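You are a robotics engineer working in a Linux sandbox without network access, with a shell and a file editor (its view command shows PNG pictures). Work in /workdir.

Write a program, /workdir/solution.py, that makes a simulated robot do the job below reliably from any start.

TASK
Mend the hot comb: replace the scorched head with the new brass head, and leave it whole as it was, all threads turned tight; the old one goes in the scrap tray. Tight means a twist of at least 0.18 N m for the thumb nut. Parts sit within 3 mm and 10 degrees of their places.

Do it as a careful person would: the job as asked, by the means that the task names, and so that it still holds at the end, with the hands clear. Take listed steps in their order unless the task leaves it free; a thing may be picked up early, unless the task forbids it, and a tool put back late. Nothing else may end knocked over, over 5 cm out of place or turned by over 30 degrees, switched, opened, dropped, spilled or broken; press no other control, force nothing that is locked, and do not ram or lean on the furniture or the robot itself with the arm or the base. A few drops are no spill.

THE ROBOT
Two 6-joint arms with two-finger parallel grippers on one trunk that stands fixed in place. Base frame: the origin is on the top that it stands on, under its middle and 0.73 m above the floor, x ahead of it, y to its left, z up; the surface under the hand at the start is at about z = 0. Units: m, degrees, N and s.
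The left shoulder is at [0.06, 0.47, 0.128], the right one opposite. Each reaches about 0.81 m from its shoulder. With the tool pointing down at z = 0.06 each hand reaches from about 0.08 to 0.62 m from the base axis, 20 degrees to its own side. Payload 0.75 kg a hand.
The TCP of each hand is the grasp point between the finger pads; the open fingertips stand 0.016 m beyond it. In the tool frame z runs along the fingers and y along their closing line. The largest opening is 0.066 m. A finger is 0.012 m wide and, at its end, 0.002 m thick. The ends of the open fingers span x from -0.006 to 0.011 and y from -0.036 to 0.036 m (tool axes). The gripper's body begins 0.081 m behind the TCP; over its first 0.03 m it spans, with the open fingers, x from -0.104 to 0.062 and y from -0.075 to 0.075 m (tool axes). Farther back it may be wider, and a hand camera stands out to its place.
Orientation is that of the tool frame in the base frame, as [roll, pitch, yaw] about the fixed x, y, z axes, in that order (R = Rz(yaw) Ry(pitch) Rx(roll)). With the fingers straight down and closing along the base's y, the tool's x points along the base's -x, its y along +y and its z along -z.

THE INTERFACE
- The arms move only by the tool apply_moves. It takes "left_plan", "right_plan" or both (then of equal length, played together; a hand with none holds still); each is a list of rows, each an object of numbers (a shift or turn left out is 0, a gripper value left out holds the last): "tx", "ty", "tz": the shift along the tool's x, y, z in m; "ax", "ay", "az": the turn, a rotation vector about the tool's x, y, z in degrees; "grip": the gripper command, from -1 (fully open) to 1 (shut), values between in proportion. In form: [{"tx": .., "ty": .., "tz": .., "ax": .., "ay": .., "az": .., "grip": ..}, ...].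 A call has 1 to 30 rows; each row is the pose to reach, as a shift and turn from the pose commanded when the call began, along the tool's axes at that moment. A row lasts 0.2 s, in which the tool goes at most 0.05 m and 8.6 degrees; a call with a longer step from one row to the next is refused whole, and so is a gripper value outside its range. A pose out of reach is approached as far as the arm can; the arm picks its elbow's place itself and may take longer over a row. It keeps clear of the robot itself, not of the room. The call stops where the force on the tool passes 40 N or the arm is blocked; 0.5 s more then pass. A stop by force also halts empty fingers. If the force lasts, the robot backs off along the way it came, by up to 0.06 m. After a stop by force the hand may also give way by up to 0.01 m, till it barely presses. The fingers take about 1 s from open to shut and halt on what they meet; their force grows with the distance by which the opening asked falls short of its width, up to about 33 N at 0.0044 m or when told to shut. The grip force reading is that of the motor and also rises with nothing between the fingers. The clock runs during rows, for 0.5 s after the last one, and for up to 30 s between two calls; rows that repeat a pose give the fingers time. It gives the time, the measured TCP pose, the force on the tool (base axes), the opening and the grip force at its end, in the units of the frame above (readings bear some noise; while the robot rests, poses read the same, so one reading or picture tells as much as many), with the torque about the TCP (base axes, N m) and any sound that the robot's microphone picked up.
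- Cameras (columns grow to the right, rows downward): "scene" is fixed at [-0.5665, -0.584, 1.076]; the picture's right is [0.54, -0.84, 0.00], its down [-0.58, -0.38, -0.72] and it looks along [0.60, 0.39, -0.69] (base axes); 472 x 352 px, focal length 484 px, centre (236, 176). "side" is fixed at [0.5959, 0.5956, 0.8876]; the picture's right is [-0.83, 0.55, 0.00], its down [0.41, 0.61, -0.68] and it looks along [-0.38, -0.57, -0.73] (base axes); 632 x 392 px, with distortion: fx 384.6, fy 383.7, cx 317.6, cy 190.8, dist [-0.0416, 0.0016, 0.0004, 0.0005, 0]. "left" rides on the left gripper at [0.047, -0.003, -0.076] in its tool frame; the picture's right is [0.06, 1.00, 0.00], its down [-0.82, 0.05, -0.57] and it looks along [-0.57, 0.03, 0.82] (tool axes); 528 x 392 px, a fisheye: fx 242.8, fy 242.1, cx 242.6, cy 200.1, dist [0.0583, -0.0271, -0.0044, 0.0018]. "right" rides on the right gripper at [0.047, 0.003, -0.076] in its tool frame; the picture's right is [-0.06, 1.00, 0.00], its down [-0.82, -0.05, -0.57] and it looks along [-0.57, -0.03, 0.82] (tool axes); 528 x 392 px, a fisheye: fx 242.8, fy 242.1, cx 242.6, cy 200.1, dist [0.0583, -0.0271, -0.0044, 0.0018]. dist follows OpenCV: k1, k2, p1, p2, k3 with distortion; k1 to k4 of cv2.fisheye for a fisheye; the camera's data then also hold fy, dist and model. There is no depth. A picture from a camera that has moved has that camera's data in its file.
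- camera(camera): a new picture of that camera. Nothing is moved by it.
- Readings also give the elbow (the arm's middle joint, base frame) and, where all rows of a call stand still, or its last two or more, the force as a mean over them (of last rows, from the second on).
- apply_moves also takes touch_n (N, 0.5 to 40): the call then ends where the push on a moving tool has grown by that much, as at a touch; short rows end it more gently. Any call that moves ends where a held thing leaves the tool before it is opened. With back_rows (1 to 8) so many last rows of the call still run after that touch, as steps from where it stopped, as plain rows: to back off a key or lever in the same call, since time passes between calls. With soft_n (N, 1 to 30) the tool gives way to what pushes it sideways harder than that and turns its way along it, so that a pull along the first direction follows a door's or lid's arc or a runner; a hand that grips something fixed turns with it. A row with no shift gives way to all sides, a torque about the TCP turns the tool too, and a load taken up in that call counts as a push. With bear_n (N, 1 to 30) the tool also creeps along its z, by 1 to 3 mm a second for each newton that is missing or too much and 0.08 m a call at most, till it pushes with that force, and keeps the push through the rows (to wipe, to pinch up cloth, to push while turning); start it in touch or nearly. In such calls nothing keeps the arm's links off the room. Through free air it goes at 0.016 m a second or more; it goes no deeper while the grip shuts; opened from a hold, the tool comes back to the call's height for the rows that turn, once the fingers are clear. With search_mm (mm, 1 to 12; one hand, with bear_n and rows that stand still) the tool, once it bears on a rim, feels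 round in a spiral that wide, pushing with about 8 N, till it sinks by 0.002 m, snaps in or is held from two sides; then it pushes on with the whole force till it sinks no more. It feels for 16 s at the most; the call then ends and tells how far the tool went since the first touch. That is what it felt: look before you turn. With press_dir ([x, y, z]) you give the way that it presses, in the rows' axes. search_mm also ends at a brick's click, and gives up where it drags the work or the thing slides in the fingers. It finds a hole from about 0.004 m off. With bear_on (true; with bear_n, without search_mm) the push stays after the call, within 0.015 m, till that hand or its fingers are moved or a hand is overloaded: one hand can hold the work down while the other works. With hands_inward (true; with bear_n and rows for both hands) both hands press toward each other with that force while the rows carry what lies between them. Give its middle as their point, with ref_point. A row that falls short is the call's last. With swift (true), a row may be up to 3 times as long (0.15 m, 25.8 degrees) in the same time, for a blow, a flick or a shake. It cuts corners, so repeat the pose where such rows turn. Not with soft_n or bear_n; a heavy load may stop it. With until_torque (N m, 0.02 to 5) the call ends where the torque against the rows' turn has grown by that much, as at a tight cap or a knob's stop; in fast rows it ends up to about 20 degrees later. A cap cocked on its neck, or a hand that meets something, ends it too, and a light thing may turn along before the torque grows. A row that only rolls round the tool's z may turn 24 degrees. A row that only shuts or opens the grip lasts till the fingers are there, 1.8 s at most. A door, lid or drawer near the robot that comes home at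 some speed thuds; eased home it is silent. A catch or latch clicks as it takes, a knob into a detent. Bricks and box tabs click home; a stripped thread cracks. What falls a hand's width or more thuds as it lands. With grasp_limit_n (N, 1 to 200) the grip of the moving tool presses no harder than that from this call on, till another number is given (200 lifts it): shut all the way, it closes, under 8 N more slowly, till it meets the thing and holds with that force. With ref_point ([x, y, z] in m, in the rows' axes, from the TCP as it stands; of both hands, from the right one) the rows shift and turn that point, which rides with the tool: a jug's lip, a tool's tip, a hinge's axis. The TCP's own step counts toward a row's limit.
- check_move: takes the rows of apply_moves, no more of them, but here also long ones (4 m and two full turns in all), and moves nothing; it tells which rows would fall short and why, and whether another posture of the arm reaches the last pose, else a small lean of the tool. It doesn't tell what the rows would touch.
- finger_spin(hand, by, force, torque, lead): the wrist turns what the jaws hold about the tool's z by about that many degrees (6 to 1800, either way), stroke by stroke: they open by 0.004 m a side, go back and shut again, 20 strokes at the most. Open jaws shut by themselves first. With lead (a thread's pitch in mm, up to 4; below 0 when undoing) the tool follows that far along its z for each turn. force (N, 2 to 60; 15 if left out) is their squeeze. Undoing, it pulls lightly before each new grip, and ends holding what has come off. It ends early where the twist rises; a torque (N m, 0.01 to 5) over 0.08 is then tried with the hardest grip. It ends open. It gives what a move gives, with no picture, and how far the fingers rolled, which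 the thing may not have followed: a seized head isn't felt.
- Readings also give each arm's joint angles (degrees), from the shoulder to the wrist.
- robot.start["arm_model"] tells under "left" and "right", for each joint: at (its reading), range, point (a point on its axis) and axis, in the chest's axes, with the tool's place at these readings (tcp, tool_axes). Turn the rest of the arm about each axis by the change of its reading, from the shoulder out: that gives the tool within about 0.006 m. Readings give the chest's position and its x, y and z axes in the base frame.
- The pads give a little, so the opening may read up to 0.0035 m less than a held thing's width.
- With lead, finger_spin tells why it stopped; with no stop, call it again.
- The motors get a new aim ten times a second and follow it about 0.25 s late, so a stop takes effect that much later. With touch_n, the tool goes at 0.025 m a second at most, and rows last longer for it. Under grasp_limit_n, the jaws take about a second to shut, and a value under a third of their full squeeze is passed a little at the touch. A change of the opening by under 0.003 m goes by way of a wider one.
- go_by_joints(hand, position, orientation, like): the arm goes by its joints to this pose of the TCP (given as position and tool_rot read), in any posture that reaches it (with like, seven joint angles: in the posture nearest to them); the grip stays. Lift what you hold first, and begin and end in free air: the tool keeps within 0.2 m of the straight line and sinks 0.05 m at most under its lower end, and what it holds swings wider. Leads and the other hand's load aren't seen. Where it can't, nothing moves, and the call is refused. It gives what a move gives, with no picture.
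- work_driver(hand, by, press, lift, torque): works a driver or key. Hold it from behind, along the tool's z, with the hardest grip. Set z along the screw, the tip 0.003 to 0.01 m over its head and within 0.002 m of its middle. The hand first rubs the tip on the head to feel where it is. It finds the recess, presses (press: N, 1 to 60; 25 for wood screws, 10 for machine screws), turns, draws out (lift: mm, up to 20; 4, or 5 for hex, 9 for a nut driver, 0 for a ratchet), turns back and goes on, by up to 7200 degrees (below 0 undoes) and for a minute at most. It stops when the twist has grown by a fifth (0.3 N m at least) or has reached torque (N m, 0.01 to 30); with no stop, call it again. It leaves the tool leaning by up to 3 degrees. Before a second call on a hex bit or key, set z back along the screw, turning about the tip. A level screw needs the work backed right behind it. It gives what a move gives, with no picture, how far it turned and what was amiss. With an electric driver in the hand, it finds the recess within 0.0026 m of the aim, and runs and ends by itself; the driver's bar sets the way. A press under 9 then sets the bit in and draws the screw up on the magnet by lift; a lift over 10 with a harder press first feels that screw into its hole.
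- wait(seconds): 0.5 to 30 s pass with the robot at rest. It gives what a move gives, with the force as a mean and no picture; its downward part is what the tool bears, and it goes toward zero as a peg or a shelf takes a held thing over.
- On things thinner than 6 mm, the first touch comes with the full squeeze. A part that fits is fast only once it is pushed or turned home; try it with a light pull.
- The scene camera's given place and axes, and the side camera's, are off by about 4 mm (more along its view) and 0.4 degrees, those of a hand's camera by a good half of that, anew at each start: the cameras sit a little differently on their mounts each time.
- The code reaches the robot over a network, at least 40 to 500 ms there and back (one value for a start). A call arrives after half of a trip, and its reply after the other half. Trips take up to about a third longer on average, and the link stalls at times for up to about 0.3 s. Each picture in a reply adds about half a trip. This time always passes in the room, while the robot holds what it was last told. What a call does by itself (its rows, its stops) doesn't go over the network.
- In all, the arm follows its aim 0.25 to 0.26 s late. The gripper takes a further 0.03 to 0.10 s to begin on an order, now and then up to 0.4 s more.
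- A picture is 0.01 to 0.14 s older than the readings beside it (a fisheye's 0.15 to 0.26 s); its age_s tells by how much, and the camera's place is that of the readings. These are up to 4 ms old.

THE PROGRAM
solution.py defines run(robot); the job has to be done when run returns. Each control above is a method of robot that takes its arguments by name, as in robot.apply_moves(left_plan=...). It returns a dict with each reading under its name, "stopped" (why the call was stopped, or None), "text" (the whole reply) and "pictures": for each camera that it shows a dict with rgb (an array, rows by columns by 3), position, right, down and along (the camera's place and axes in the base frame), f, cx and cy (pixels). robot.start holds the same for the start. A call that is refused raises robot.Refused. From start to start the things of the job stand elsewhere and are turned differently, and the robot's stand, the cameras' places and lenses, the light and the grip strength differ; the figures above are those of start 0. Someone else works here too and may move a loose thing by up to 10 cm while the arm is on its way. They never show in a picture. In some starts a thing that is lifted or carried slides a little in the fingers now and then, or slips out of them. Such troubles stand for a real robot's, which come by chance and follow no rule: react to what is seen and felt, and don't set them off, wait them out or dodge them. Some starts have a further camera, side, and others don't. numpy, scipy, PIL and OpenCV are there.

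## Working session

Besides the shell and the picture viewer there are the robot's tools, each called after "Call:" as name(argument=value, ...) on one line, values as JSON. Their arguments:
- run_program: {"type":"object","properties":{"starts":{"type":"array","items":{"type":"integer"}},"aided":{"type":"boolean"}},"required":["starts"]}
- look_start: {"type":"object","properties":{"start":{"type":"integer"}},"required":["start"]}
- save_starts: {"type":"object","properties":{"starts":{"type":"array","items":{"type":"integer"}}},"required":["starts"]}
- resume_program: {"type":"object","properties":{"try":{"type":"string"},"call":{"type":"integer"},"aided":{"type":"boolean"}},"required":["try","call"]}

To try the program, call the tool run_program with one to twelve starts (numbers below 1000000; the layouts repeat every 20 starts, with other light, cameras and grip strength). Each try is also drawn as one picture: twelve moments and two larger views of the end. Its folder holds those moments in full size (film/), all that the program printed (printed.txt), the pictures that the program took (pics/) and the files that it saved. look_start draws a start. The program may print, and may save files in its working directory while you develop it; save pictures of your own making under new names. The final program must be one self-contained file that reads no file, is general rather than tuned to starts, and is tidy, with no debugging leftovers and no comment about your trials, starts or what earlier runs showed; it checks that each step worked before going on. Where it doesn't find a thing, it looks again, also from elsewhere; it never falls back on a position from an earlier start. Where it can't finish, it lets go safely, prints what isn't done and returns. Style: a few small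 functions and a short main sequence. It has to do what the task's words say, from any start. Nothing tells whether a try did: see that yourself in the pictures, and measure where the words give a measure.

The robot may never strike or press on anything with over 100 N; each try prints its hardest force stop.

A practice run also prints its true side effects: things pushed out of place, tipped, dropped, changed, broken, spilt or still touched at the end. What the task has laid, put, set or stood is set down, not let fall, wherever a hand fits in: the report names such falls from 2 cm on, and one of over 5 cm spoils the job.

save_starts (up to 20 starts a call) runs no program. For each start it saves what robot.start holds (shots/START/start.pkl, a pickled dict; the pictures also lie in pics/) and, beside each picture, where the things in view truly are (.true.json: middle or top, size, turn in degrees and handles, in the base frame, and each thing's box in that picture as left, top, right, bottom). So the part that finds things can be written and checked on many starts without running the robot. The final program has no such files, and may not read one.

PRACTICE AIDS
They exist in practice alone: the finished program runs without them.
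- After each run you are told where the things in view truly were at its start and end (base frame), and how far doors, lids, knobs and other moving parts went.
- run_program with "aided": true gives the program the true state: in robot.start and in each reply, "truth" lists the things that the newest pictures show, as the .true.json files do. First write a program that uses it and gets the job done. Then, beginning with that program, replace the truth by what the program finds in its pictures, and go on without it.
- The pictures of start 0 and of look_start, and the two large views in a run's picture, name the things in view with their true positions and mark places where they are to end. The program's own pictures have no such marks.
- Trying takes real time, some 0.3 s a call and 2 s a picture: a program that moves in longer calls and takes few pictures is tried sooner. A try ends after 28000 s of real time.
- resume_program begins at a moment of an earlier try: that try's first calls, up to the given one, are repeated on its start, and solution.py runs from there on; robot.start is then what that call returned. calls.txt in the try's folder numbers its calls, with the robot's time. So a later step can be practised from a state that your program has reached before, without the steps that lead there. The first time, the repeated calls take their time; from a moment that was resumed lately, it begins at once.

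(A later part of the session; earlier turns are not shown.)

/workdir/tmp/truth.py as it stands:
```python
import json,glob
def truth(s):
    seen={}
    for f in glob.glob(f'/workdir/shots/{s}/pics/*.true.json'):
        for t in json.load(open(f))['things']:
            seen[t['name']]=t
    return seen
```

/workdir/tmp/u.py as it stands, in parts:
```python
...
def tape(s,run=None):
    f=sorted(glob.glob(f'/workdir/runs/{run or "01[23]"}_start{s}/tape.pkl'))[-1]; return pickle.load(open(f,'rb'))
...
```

```bash
cd /workdir; cat tmp/u.py tmp/d1.py; cat dev/exp_base.py
```

```text
import sys, json, pickle, glob
sys.path[:0]=['/workdir/dev','/workdir/tmp']
from sol import *
from PIL import Image
from truth import truth
np.set_printoptions(precision=2,suppress=True,linewidth=200)
def tape(s,run=None):
    f=sorted(glob.glob(f'/workdir/runs/{run or "01[23]"}_start{s}/tape.pkl'))[-1]; return pickle.load(open(f,'rb'))
def draw(view, pts, crop=None, scale=3, cols=None, pad=15, text=None):
    rgb=view.rgb if hasattr(view,'rgb') else view
    if crop is None:
        a=np.vstack(pts); h,w=rgb.shape[:2]
        if len(a)==0: a=np.array([[0,0],[w,h]])
        crop=(int(max(0,a[:,0].min()-pad)),int(max(0,a[:,1].min()-pad)),int(min(w,a[:,0].max()+pad)),int(min(h,a[:,1].max()+pad)))
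    x0,y0,x1,y1=crop
    if scale>20: scale=scale/max(x1-x0,y1-y0)
    im=cv2.resize(rgb[y0:y1,x0:x1],None,fx=scale,fy=scale,interpolation=cv2.INTER_CUBIC)
    cols=cols or [(0,255,0),(255,0,0),(255,255,0),(0,255,255),(255,0,255)]
    for k,P in enumerate(pts):
        for x,y in P:
            cv2.circle(im,(int(round((x-x0+.5)*scale-.5)),int(round((y-y0+.5)*scale-.5))),1 if scale>2.5 else 0,cols[k%len(cols)],-1)
    if text: cv2.putText(im,text,(2,12),cv2.FONT_HERSHEY_PLAIN,1,(255,255,0),1)
    return im
def sheet(ims,out='/workdir/tmp/a.png',width=1900):
    rows=[[]];x=0
    for i in ims:
        if i.ndim==2: i=np.dstack([i]*3)
        if x+i.shape[1]>width and rows[-1]: rows.append([]);x=0
        rows[-1].append(i);x+=i.shape[1]+4
    H=sum(max(i.shape[0] for i in r)+4 for r in rows); W=max(sum(i.shape[1]+4 for i in r) for r in rows)
    S=np.zeros((H,W,3),np.uint8);y=0
    for r in rows:
        x=0
        for i in r: S[y:y+i.shape[0],x:x+i.shape[1]]=i;x+=i.shape[1]+4
        y+=max(i.shape[0] for i in r)+4
    Image.fromarray(S).save(out)
from u import *
from harness import Tape
import time
def mk(B):
    return dict(comb=Thing(B,'comb',FOOT+HANDLE+raised(HEAD,135)+raised(GUARD,207)+raised(NUT,219),white,patch=FOOT),
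      brass=Thing(B,'brass',HEAD,brassy,(np.eye(4),turn('y',12)@turn('x',90),turn('y',-90))),
      tray=Thing(B,'tray',TRAY,grey))
def recognise(view,thing,blockers,count=6):
    out=[]
    for match,pose in spot(view,thing,blockers)[:count]:
        root=adjoint(inv(axes_of(pose)))@np.diag([8,8,6,2,2,10])
        sc,fit,_,_=refine(view,thing.solids,inv(view.pose)@pose,root,blockers)
        out.append((sc*match,sc,match,pose,fit))
    return max(out,key=lambda a:a[0],default=None)
if __name__=='__main__':
  ims=[]
  for s in map(int,sys.argv[1:]):
    R=Tape(None,glob.glob(f'/workdir/runs/01[23]_start{s}/tape.pkl')[0]); B=Belief(); H={h:Hand(R,h,B) for h in ('right','left')}
    V=[]
    for i in range(3):
        r=R.apply_moves()
        for h in H.values(): h.reading=r; V.append(h.look())
    for h in H.values(): h.calibrate([v for v in V if v.hand is h]); 
    T=mk(B); tr=truth(s%20); print(s,tr['thumb nut']['centre'],tr['brass head']['centre'],tr['brass head']['yaw'],[step_of(inv(h.given_mount)@h.mount)[:3] for h in H.values()])
    for v in V:
        pts=[];line=''
        for k,t in T.items():
            t0=time.time(); b=recognise(v,t,v.blockers)
            if b:
                p=b[3]; line+='| %s %.2f %.2f %s %4.0f %.1fs'%(k,b[1],b[2],apply(p,t.middle).round(),bearing(p[1,0],p[0,0]),time.time()-t0)
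                pts.append(v.pixels(apply(b[4],outline(v,t.solids,b[4],v.blockers)[0])))
            else: pts.append(np.zeros((0,2)))
        print('  ',v.hand.side[0],line); ims.append(draw(v,pts,(0,0,528,300),1.2))
  sheet(ims[:15],width=1930)
import sys, pickle
sys.path[:0]=['/workdir/dev','/workdir/tmp']
from geo import *
import fit as F
np.set_printoptions(precision=2,suppress=True,linewidth=200)
KEYS=('tx','ty','tz','ax','ay','az')
def pose(r, h): return frame(r[h+'_position'],Rotation.from_euler('xyz', r[h + '_tool_rot'], degrees=True).as_matrix())
def aim(p,az,tilt=0,roll=0): return shift(*p)@turn('ZY',az,-tilt)@turn('y',180)@turn('z',roll)
def mmdeg(T): return step_of(T)*[1e3,1e3,1e3,1,1,1]
class Arm:
    def __init__(s, robot, h):
        s.robot, s.h, s.r = robot, h, robot.start
        s.cmd=s.T; s.log=[]
    @property
    def T(s): return pose(s.r, s.h)
    def g(s,k): return s.r[s.h+'_'+k]
    def rows(s, steps, grip=None, **kw):
        rows=[dict(zip(KEYS,map(float,x))) for x in steps]
        if grip is not None:
            for r in rows: r['grip']=grip
        s.r=s.robot.apply_moves(**{s.h+'_plan':rows},**kw)
        s.cmd=s.cmd@nudge(np.array(steps[-1],float))
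        return s.r
    def by(s,x,step=0.04,hold=0,**kw):
        x=np.array(x,float)
        n=int(max(1,np.ceil(np.linalg.norm(x[:3])/step),np.ceil(np.linalg.norm(x[3:])/8)))
        return s.rows([x*(i+1)/n for i in range(n)]+[x]*hold,**kw)
    def go(s,T,**kw): return s.by(step_of(inv(s.T)@T),**kw)
    def gocmd(s,T,**kw): return s.by(step_of(inv(s.cmd)@T),**kw)
    def snap(s,tag=None):
        p=s.robot.camera(camera=s.h); v=View(p['pictures'][s.h])
        s.log.append(dict(tag=tag,r=s.r,pic=p['pictures'][s.h],truth=p.get('truth'),h=s.h)); return v
    def say(s,tag=''):
        print(tag,'t',s.r['time'],'p',np.array(s.g('position'))*1e3,'F',s.g('force'),'M',s.g('moment'),'w',s.g('grip_width'),s.g('gripper_force'),'stop:',s.r['stopped'], s.extra())
    def extra(s):
        return [l for l in s.r['text'].split('\n') if not l.startswith(('left','right','chest','time'))]
def L(*prof): return np.vstack([ring(r,z) for r,z in prof])
FOOT=[lathe((46.2,0),(46.2,6),(26,29)),lathe((15.2,29),(16.7,60),(16.3,85),(14,113.2)),lathe((20.7,113.2),(20.7,118.6)),lathe((8,118.6),(8,135)),prism([(-66.3,12),(66.3,12)],0,1)]
HEAD=[lathe((9.2,0),(9.2,72)),prism([(7,5),(36,2)],0,72)]
GUARD=[Solid(np.vstack([ring(13.4,z) for z in (0,12)]+[ring(6.2,z,32.9) for z in (0,12)]))]
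NUT=[lathe((12.3,0),(12.3,20))]
def up(solids,z): return [Solid(s.points/MM+[0,0,z]) for s in solids]
COMB=FOOT+up(HEAD,135)+up(GUARD,207)+up(NUT,219)
def see(v,solids,T,spread=(20,20,20,5,5,5),reach=35,blockers=()):
    c=F.slide(v,solids,T,reach,blockers)
    r=[F.refine(v,solids,T,spread,blockers,start=p,reaches=(10,8,6,4,3,2.5,2,2)) for s,p in c]
    return max(r,key=lambda a:a[1])
def truths(r): return {t['name']:t for t in r['truth']}
def servo(A,G,tol=.7,tries=6,**kw):
    """bring the reading to G"""
    for i in range(tries):
        e=mmdeg(inv(A.T)@G)
        d=(G[:3,3]-A.T[:3,3])*1e3
        if np.hypot(d[0],d[1])<tol and abs(d[2])<2*tol and np.abs(e[3:]).max()<.5: break
        A.by(step_of(inv(A.T)@G)*(1 if i==0 else .8),**kw)
    return i,mmdeg(inv(G)@A.T)
def correction(A,solids,place):
    """X with true = X @ read"""
    v=A.snap(); T,sc=see(v,solids,inv(v.pose)@place)
    X=place@inv(T)@inv(v.pose)
    print('corr',mmdeg(inv(A.T)@X@A.T),round(sc,2))
    return X
def fingers(w):
    a=np.array([(8.4,0,15.5),(-1.75,0,15.5),(8.4,1,15.5),(-1.75,1,15.5),(-26.2,6.8,-52),(19.2,25.7,-40),(19.2,5.6,-40),(-26.2,28,-52)])+[0,w*500,0]
    return [Solid(a),Solid(a*[1,-1,1])]
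def roots(w):
    a=np.array([(x,y+w*500,z) for x in (-35,22) for y in (4,40) for z in (-38,-75)])
    return [Solid(a),Solid(a*[1,-1,1])]
def calibrate(A):
    v=View(A.robot.camera(camera=A.h)['pictures'][A.h]); w=A.g('grip_width'); T0=inv(v.pose)@A.T
    T,sc=F.refine(v,fingers(w),T0,(2,2,2,.1,.1,.1),[(roots(w),T0)],reaches=(12,9,6,4,3,2,2))
    A.mount=inv(T); print('mount',mmdeg(inv(T)@T0),sc)
_snap=Arm.snap
def snap(s,tag=None):
    v=_snap(s,tag)
    if hasattr(s,'mount'): v.pose=s.T@s.mount; s.log[-1]['mount']=s.mount
    return v
Arm.snap=snap
def grip(w): return float(np.clip(1-w/.033,-1,1))
def stroke(A,deg,rise=0,**kw):
    n=int(np.ceil(abs(deg)/24))
    A.rows([np.zeros(6)],grip=1); A.rows([[0,0,0,0,0,deg*(i+1)/n] for i in range(n)],**kw)
FOOT=[lathe((46.5,0),(46.5,6),(26.5,29.3)),lathe((15.3,29.5),(16.7,60),(16.4,85),(14.2,113.7)),lathe((20.9,113.7),(20.9,118.9)),lathe((8.3,118.9),(8.3,135)),prism([(-66.7,12),(66.7,12)],0,1)]
ROD=[prism([(3.7,3.4),(-3.8,5.1)],135,218),lathe((2.8,218),(2.8,228),(2.2,231))]
HEAD=[lathe((9.25,0),(9.25,72)),prism([(6,6.15),(36,1.63)],0,72)]
GUARD=[Solid(np.vstack([ring(13.43,z) for z in (0,12)]+[[(x,s*y,z)] for x,y in [(34.5,5.85),(37.3,3.97),(38.5,1.2)] for s in (1,-1) for z in (0,12)]))]
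def body(A):
    w=A.g('grip_width'); return (fingers(w)+roots(w),inv(A.mount))
```

```bash
cd /workdir; cat tmp/truth.py tmp/mont.py; cat shots/0/pics/000_scene.true.json | head -c 3500; ls runs shots; cat runs/009_start7/calls.txt | tail -15; tail -30 runs/010_start7/printed.txt
```

```text
import json,glob
def truth(s):
    seen={}
    for f in glob.glob(f'/workdir/shots/{s}/pics/*.true.json'):
        for t in json.load(open(f))['things']:
            seen[t['name']]=t
    return seen
import sys,glob
from PIL import Image, ImageDraw
def mont(files,out,cols=3,scale=1,crop=None):
    ims=[Image.open(f).convert('RGB') for f in files]
    if crop: ims=[i.crop(crop) for i in ims]
    ims=[i.resize((int(i.width*scale),int(i.height*scale)),Image.LANCZOS) for i in ims]
    w=max(i.width for i in ims);h=max(i.height for i in ims)
    W=Image.new('RGB',(w*cols,h*((len(ims)+cols-1)//cols)))
    for k,(i,f) in enumerate(zip(ims,files)):
        ImageDraw.Draw(i).text((3,3),f.split('/')[-1][:-4],fill=(255,255,0))
        W.paste(i,((k%cols)*w,(k//cols)*h))
    W.save(out)
if __name__=='__main__':
    import argparse
    a=argparse.ArgumentParser();a.add_argument('f',nargs='+');a.add_argument('-c',type=int,default=3);a.add_argument('-s',type=float,default=1);a.add_argument('-x',default=None);a.add_argument('-o',default='/workdir/tmp/a.png')
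    a=a.parse_args()
    mont(a.f,a.o,a.c,a.s,tuple(map(int,a.x.split(','))) if a.x else None)
{"time_s": 0.0, "things": [{"name": "brass head", "centre": [0.076, -0.257, 0.007], "size": [0.045, 0.018, 0.072], "yaw": -7.0, "tilt": 90, "foot_top_z": [-0.007, 0.02], "box": [244, 269, 276, 294]}, {"name": "heat guard", "centre": [0.173, -0.027, 0.213], "size": [0.052, 0.027, 0.012], "yaw": -100.0, "tilt": 0, "foot_top_z": [0.207, 0.219], "box": [198, 164, 214, 176]}, {"name": "thumb nut", "centre": [0.175, -0.015, 0.229], "size": [0.027, 0.027, 0.02], "yaw": -100.0, "tilt": 0, "foot_top_z": [0.219, 0.239], "box": [198, 157, 208, 169]}, {"name": "scorched head", "centre": [0.173, -0.028, 0.171], "size": [0.045, 0.018, 0.072], "yaw": -100.0, "tilt": 0, "foot_top_z": [0.135, 0.207], "box": [200, 172, 214, 194]}, {"name": "scrap", "top": [0.23, 0.23, 0.004], "size": [0.144, 0.114], "yaw": -100.0}, {"name": "black hair swatch", "centre": [0.191, 0.41, 0.009], "size": [0.028, 0.07, 0.018], "yaw": 176.0, "tilt": 0, "foot_top_z": [0.0, 0.018]}, {"name": "leaflet", "centre": [0.422, 0.185, 0.133], "size": [0.42, 0.193, 0.265], "yaw": -105.0, "tilt": 0, "foot_top_z": [0.0, 0.265], "box": [142, 51, 264, 196]}, {"name": "scrap tray", "centre": [0.23, 0.23, 0.013], "size": [0.15, 0.12, 0.025], "yaw": -100.0, "tilt": 0, "foot_top_z": [0.0, 0.025], "box": [125, 153, 182, 197]}]}runs:
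002_start7
003_start7
004_start7
005_start7
006_start7
007_start7
008_start7
009_start7
010_start7
011_start6
011_start7
011_start9
012_start20
012_start21
012_start22
012_start23
012_start24
012_start25
012_start26
012_start27
012_start28
012_start29
013_start30
013_start31
013_start32
013_start33
013_start34
013_start35
013_start36
013_start37
013_start38
013_start39

shots:
0
1
10
11
12
13
14
15
16
17
18
19
2
3
4
5
6
7
8
9
275 645.1 s camera
276 646.0 s camera
277 647.7 s apply_moves
278 648.1 s camera
279 649.7 s apply_moves
280 650.1 s camera
281 651.9 s apply_moves
282 652.3 s camera
283 654.0 s apply_moves
284 654.5 s camera
285 656.0 s apply_moves
286 656.4 s camera
287 658.2 s apply_moves
288 658.6 s camera
289 659.3 s camera
   up t 821.9 p [246.1 -90.6 302.9] F [-4.2, -9.3, -7.8] M [0.18, -0.07, 0.04] w 0.0176 30.7 stop: None []
   up inhand [ 1.05  0.24  5.2  -0.19  0.95  0.97] 0.33 0.9 head in comb [  7.49   2.17 246.31  -0.42   0.32   5.64]
OFF (0, 0, 0, 0, 0, -8)
   start inhand [ 0.31  0.12  5.78 -0.58  2.09 -0.21] 0.44 0.88 head in comb [ -0.66  -0.22 235.32  -0.41   0.59  -9.04]
   down t 832.0 p [246.2 -81.2 286.8] F [4.3, 9.2, 4.2] M [-0.13, 0.13, 0.03] w 0.0176 31.1 stop: stopped in row 3 (right hand): the force on the tool changed by as much as was asked; the commanded pose now lies on the row's line, as far along as the tool got ["stopped in row 3 (right hand): the force on the tool changed by as much as was asked; the commanded pose now lies on the row's line, as far along as the tool got"]
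   after inhand [-0.44  0.05  5.71 -0.57  2.75  0.04] 0.45 0.88 head in comb [ -2.57   0.39 229.71  -0.36   1.11  -8.59]
   bear t 835.7 p [244.8 -82.9 284.2] F [3.7, 8.8, 8.0] M [-0.16, 0.06, 0.01] w 0.0176 30.9 stop: None []
   bear inhand [-0.05  0.31  5.8  -0.4   2.48 -0.08] 0.43 0.88 head in comb [ -1.2    0.11 227.94   0.1    2.09  -8.86]
   search t 849.5 p [245.8 -90.  269.6] F [-1.2, -1.6, -0.2] M [0.0, 0.09, 0.01] w 0.0176 31.1 stop: stopped in row 10 (right hand): it sank and bears again, or is held from two sides; the commanded pose is now the measured one ['the right tool went since the first touch: [0.001, -0.0069, -0.0148]', 'stopped in row 10 (right hand): it sank and bears again, or is held from two sides; the commanded pose is now the measured one']
   search inhand [ 0.47 -0.22 -0.3  -0.31 -0.11  1.22] 0.28 0.83 head in comb [  4.92   1.6  206.85  -0.19   0.25  -6.91]
   up t 852.9 p [245.5 -91.9 308.4] F [-4.5, -8.9, -7.5] M [0.19, -0.05, 0.0] w 0.0176 31.0 stop: None []
   up inhand [-0.06 -0.13  0.83 -0.26 -0.07  0.75] 0.27 0.86 head in comb [  6.12   1.38 247.42  -0.     0.38  -7.63]
OFF (0, 0, 0, 3, 0, 0)
   start inhand [-0.97  0.17  0.87 -1.03  0.86  0.1 ] 0.3 0.88 head in comb [ -0.65  -0.92 236.85   1.7    0.79  -0.31]
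   down t 863.0 p [241.7 -83.2 296.2] F [0.0, 1.4, 0.0] M [-0.1, 0.1, 0.01] w 0.0176 30.9 stop: stopped in row 3 (right hand): the force on the tool changed by as much as was asked; the commanded pose now lies on the row's line, as far along as the tool got ["stopped in row 3 (right hand): the force on the tool changed by as much as was asked; the commanded pose now lies on the row's line, as far along as the tool got"]
   after inhand [-1.52  0.02 -0.6  -0.97  1.03  0.65] 0.32 0.84 head in comb [ -3.52  -0.28 233.67   1.95   1.18   0.15]
   bear t 866.8 p [242.1 -82.2 282.2] F [4.8, 9.6, 7.9] M [-0.13, 0.1, 0.05] w 0.0176 30.8 stop: None []
   bear inhand [-0.3   0.01 -0.52 -0.97  0.17  0.64] 0.3 0.86 head in comb [ -2.77   0.04 219.33   2.15   0.91  -0.18]
   search t 874.7 p [243.7 -87.4 269.1] F [-0.4, -1.3, 0.1] M [-0.02, 0.11, 0.01] w 0.0176 30.9 stop: stopped in row 10 (right hand): it sank and bears again, or is held from two sides; the commanded pose is now the measured one ['the right tool went since the first touch: [0.0019, -0.0051, -0.0129]', 'stopped in row 10 (right hand): it sank and bears again, or is held from two sides; the commanded pose is now the measured one']
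   search inhand [-2.09 -0.16 -0.38 -1.18  0.83  0.49] 0.45 0.85 head in comb [ -0.59   2.77 206.65   2.02   2.71   0.12]
   up t 878.1 p [242.6 -90.2 308.3] F [-3.4, -9.1, -6.8] M [0.2, -0.06, 0.03] w 0.0176 31.2 stop: None []
   up inhand [-2.   -0.34  0.88 -1.1   1.92  0.44] 0.34 0.85 head in comb [  1.58   1.5  247.19   2.12   3.69  -0.26]
OFF (0, 0, 0, 0, 4, 0)
   start inhand [-2.04 -0.3  -0.32 -1.09  0.45  0.89] 0.43 0.88 head in comb [  0.77   0.02 236.43  -0.11   2.41   0.66]
   down t 885.9 p [243.6 -88.  297.7] F [2.4, 4.9, 4.2] M [-0.17, 0.03, -0.03] w 0.0176 30.9 stop: stopped in row 3 (right hand): the force on the tool changed by as much as was asked; the commanded pose now lies on the row's line, as far along as the tool got ["stopped in row 3 (right hand): the force on the tool changed by as much as was asked; the commanded pose now lies on the row's line, as far along as the tool got"]
   after inhand [-0.56 -0.24 -0.6  -1.05 -0.64  0.82] 0.43 0.89 head in comb [  0.35  -0.06 235.02  -0.13   1.39   0.57]
   bear t 889.6 p [244.1 -86.3 266. ] F [3.7, 7.9, 3.6] M [-0.15, 0.13, -0.02] w 0.0176 30.8 stop: None []
   bear inhand [-1.07 -0.14 -0.34 -1.09  0.12  0.59] 0.46 0.86 head in comb [ -0.89   0.38 203.18  -0.14   2.19   0.38]
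   up t 893.1 p [242.5 -90.5 313. ] F [-3.6, -8.0, -6.6] M [0.18, -0.09, -0.01] w 0.0176 31.2 stop: None []
   up inhand [ 0.01 -0.18 -0.43 -1.04 -1.04  0.68] 0.41 0.89 head in comb [  3.22  -0.55 251.05   0.16   1.86   0.29]
```

View /workdir/tmp/scenes.png

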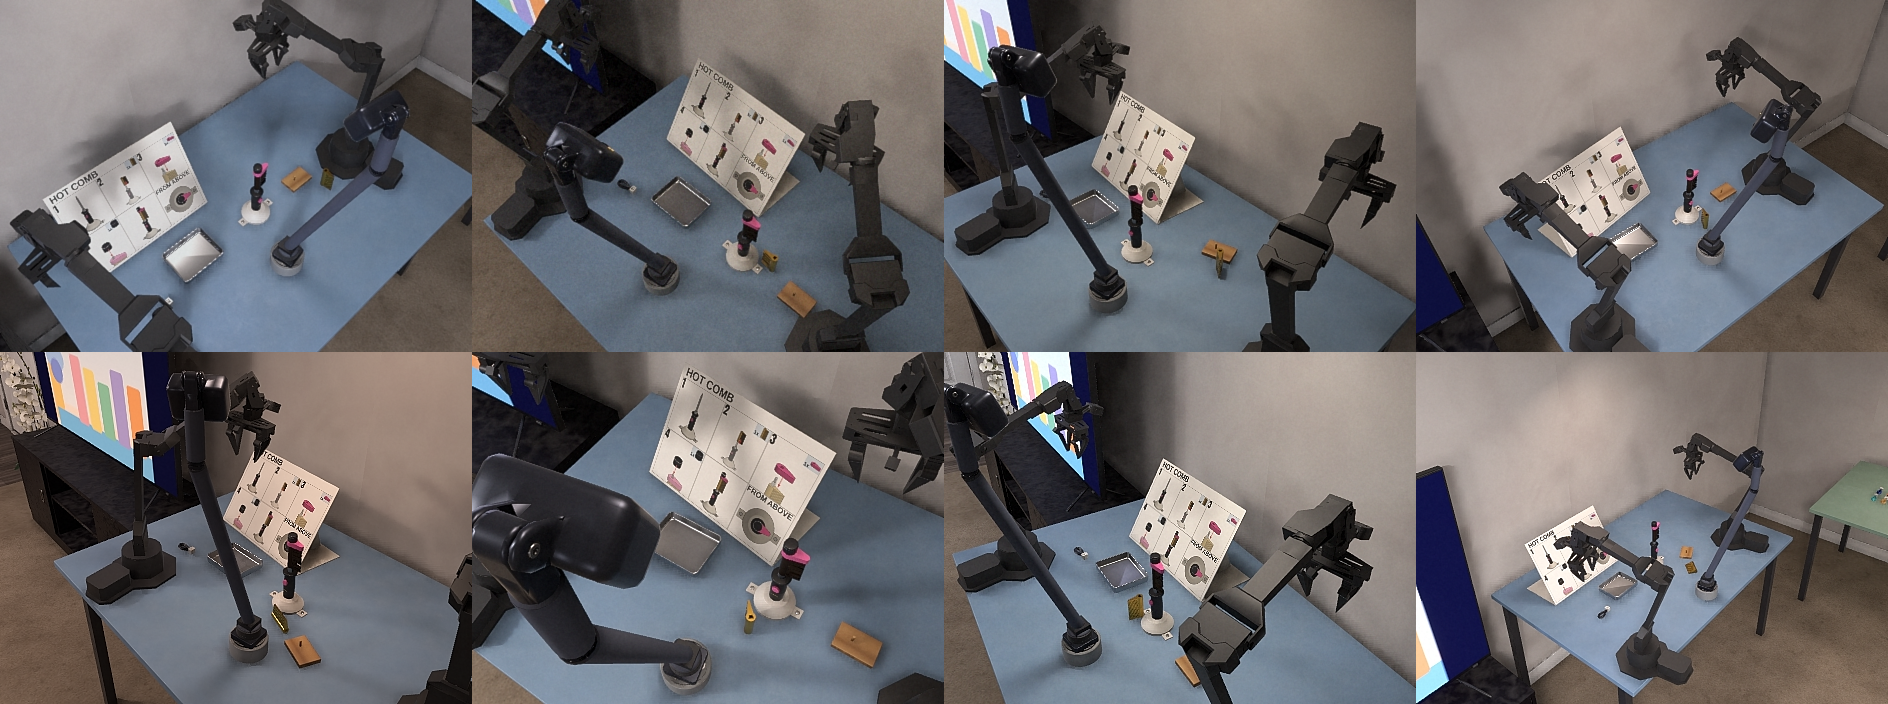

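```bash
cd /workdir/tmp; python -c "
from u import *
t=tape(21)
print({k:v for k,v in t[0][2]['arm_model']['right'].items()})
print(t[1][0],list(t[1][2].keys()), t[1][2].get('pictures',{}).keys())
print(t[1][2]['text'])
print(t[2][0],list(t[2][2].keys()))
"; tail -40 ../runs/006_start7/printed.txt | cut -c1-220; grep -n "stroke" -r ../runs/00[456]*/ --include=*.py | head
```

```text
{'at': [0.05, -19.13, 0.0, 90.79, 0.06, 108.89, 0.1], 'range': [[-175.0, 175.0], [-104.0, 70.0], [0.0, 0.0], [2.0, 178.0], [-175.0, 175.0], [-105.0, 126.0], [-175.0, 175.0]], 'point': [[0.06, -0.47, -0.048], [0.06, -0.47, 0.0], [0.06, -0.47, 0.0], [0.018, -0.47, 0.303], [0.2078, -0.4699, 0.3659], [0.3027, -0.4698, 0.3974], [0.3017, -0.4697, 0.2926]], 'axis': [[0.0, 0.0, 1.0], [-0.0008, 1.0, 0.0], [0.0, 0.0, 0.0], [-0.0008, 1.0, 0.0], [0.9492, 0.0008, 0.3146], [-0.0012, 1.0, 0.0009], [-0.0097, 0.0009, -1.0]], 'slides': [False, False, False, False, False, False, False], 'tcp': [0.3009, -0.4696, 0.1976], 'tool_axes': [[-1.0, 0.0013, 0.0089], [0.0013, 1.0, 0.0009], [-0.0089, 0.0009, -1.0]]}
apply_moves ['stopped', 'text', 'time', 'left_position', 'left_tool_rot', 'left_force', 'left_moment', 'left_grip_width', 'left_gripper_force', 'left_joint angles', 'left_elbow', 'right_position', 'right_tool_rot', 'right_force', 'right_moment', 'right_grip_width', 'right_gripper_force', 'right_joint angles', 'right_elbow', "left joints allow a turn about the tool's z of", "right joints allow a turn about the tool's z of", 'chest position', 'chest axes', 'truth', 'pictures'] dict_keys([])
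time: 4.3
left_position: [0.3197, 0.2319, 0.3476]
left_tool_rot: [-179.7, 19.5, 50.6]
left_force: [-7.2, 4.0, -7.5]
left_moment: [-0.03, -0.21, 0.12]
left_grip_width: 0.066
left_gripper_force: 0.1
left_joint angles: [31.7, 3.5, 0.0, 64.6, 21.1, 113.5, -89.6]
left_elbow: [0.1261, 0.429, 0.424]
right_position: [0.3197, -0.2309, 0.3482]
right_tool_rot: [179.8, 19.3, -50.6]
right_force: [-6.1, -4.7, -7.3]
right_moment: [0.09, -0.16, -0.12]
right_grip_width: 0.066
right_gripper_force: 0.0
right_joint angles: [31.9, 3.6, 0.0, 64.3, 20.9, 113.5, -89.4]
right_elbow: [0.1259, -0.4291, 0.424]
left joints allow a turn about the tool's z of: [80.0, -260.0]
right joints allow a turn about the tool's z of: [260.0, -80.0]
chest position: [-0.0, -0.0001, 0.1281]
chest axes: [[1.0, 0.0, 0.0], [0.0, 1.0, 0.0], [0.0, 0.0, 1.0]]
camera ['stopped', 'text', 'taken', 'truth', 'pictures']
4 [ 321.1 -194.6   35.9] [0.5, 1.0, 3.4]
5 [ 321.4 -194.4   33.7] [0.5, 0.3, 2.6]
6 [ 321.6 -194.1   31.8] [0.2, 0.6, 3.4]
7 [ 321.2 -194.1   29.4] [0.3, -0.2, 2.5]
8 [ 321.6 -194.    27.5] [0.6, -0.2, 3.8]
9 [ 321.3 -193.9   25.6] [0.4, 0.4, 3.6]
10 [ 321.5 -194.3   24. ] [1.6, 0.8, 2.8]
11 [ 321.2 -194.    21.8] [1.3, -0.5, 4.3]
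12 [ 321.3 -194.1   19.4] [0.5, 0.9, 2.4]
13 [ 321.5 -193.9   17.8] [1.2, 0.1, 6.4]
14 [ 321.7 -193.7   17.7] [-0.3, -1.8, 11.8]
15 [ 321.8 -193.5   17.7] [-0.3, -0.4, 16.0]
thumb nut ([0.323, -0.195, 0.01], 72.0, 1)
thumb nut ([0.323, -0.195, 0.01], 72.0, 0)
corr [-0.03 -1.68  2.72  1.15  1.46 -2.65] 0.92
corr [ 0.57 -1.21  3.16  1.06  1.32 -2.7 ] 0.87
(2, array([ 0.4 , -0.09, -0.04, -0.04, -0.04,  0.16]))
 t 432.6 p [245.  -84.2 224.3] F [4.4, 8.5, 2.3] M [0.08, 0.01, 0.02] w 0.0252 30.6 stop: None []
 t 434.8 p [244.1 -84.9 235.3] F [0.0, 0.5, -5.2] M [0.19, -0.01, -0.02] w 0.0252 31.0 stop: None []
heat guard ([0.243, -0.099, 0.224], -100.0, 0)
 t 437.2 p [243.7 -85.8 249.1] F [-1.6, -4.0, -4.3] M [0.2, -0.05, 0.01] w 0.0252 30.9 stop: None []
heat guard ([0.243, -0.099, 0.238], -100.0, 1)
 t 439.4 p [243.5 -86.8 265.8] F [-3.5, -6.2, -4.7] M [0.22, -0.03, -0.01] w 0.0252 31.6 stop: None []
heat guard ([0.243, -0.1, 0.255], -100.0, 1)
heat guard ([0.3, -0.309, 0.031], -130.0, 1)
 t 447.8 p [ 307.7 -297.9   16.9] F [0.3, 1.2, -0.4] M [0.1, -0.17, -0.03] w 0.0252 31.4 stop: stopped in row 8 (right hand): the force on the tool changed by as much as was asked; the commanded pose now lies on the row'
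heat guard ([0.3, -0.31, 0.007], -130.0, 1)
heat guard ([0.3, -0.309, 0.006], -130.0, 0)
corr [-0.82 -1.4   2.56  1.21  1.33 -2.88] 0.73
corr [ 0.55 -1.43  3.68  1.18  1.49 -2.77] 0.7
(2, array([ 0.45, -0.12,  0.77, -0.03, -0.16,  0.09]))
 t 463.8 p [244.2 -83.7 203. ] F [2.6, 6.7, 0.1] M [-0.04, 0.03, -0.01] w 0.0176 31.3 stop: None []
 t 466.6 p [244. -84. 228.] F [1.7, 5.4, -7.5] M [0.23, -0.11, -0.01] w 0.0176 30.8 stop: None []
scorched head ([0.243, -0.099, 0.196], -100.0, 0)
 t 469.6 p [243.5 -85.8 262.2] F [-1.7, -2.9, -14.6] M [0.38, -0.13, 0.07] w 0.0176 30.9 stop: None []
scorched head ([0.243, -0.099, 0.23], -100.0, 3)
 t 472.4 p [243.3 -88.1 293.7] F [-4.0, -8.1, -6.1] M [0.1, -0.13, 0.01] w 0.0176 30.9 stop: None []
scorched head ([0.242, -0.101, 0.262], -101.0, 3)
 t 474.9 p [246.3 -87.6 314.9] F [-5.0, -9.4, -7.8] M [0.15, -0.13, -0.02] w 0.0176 31.0 stop: None []
scorched head ([0.245, -0.101, 0.283], -101.0, 3)
../runs/005_start7/solution.py:13:        stroke(A,-120); A.say('turned')
```

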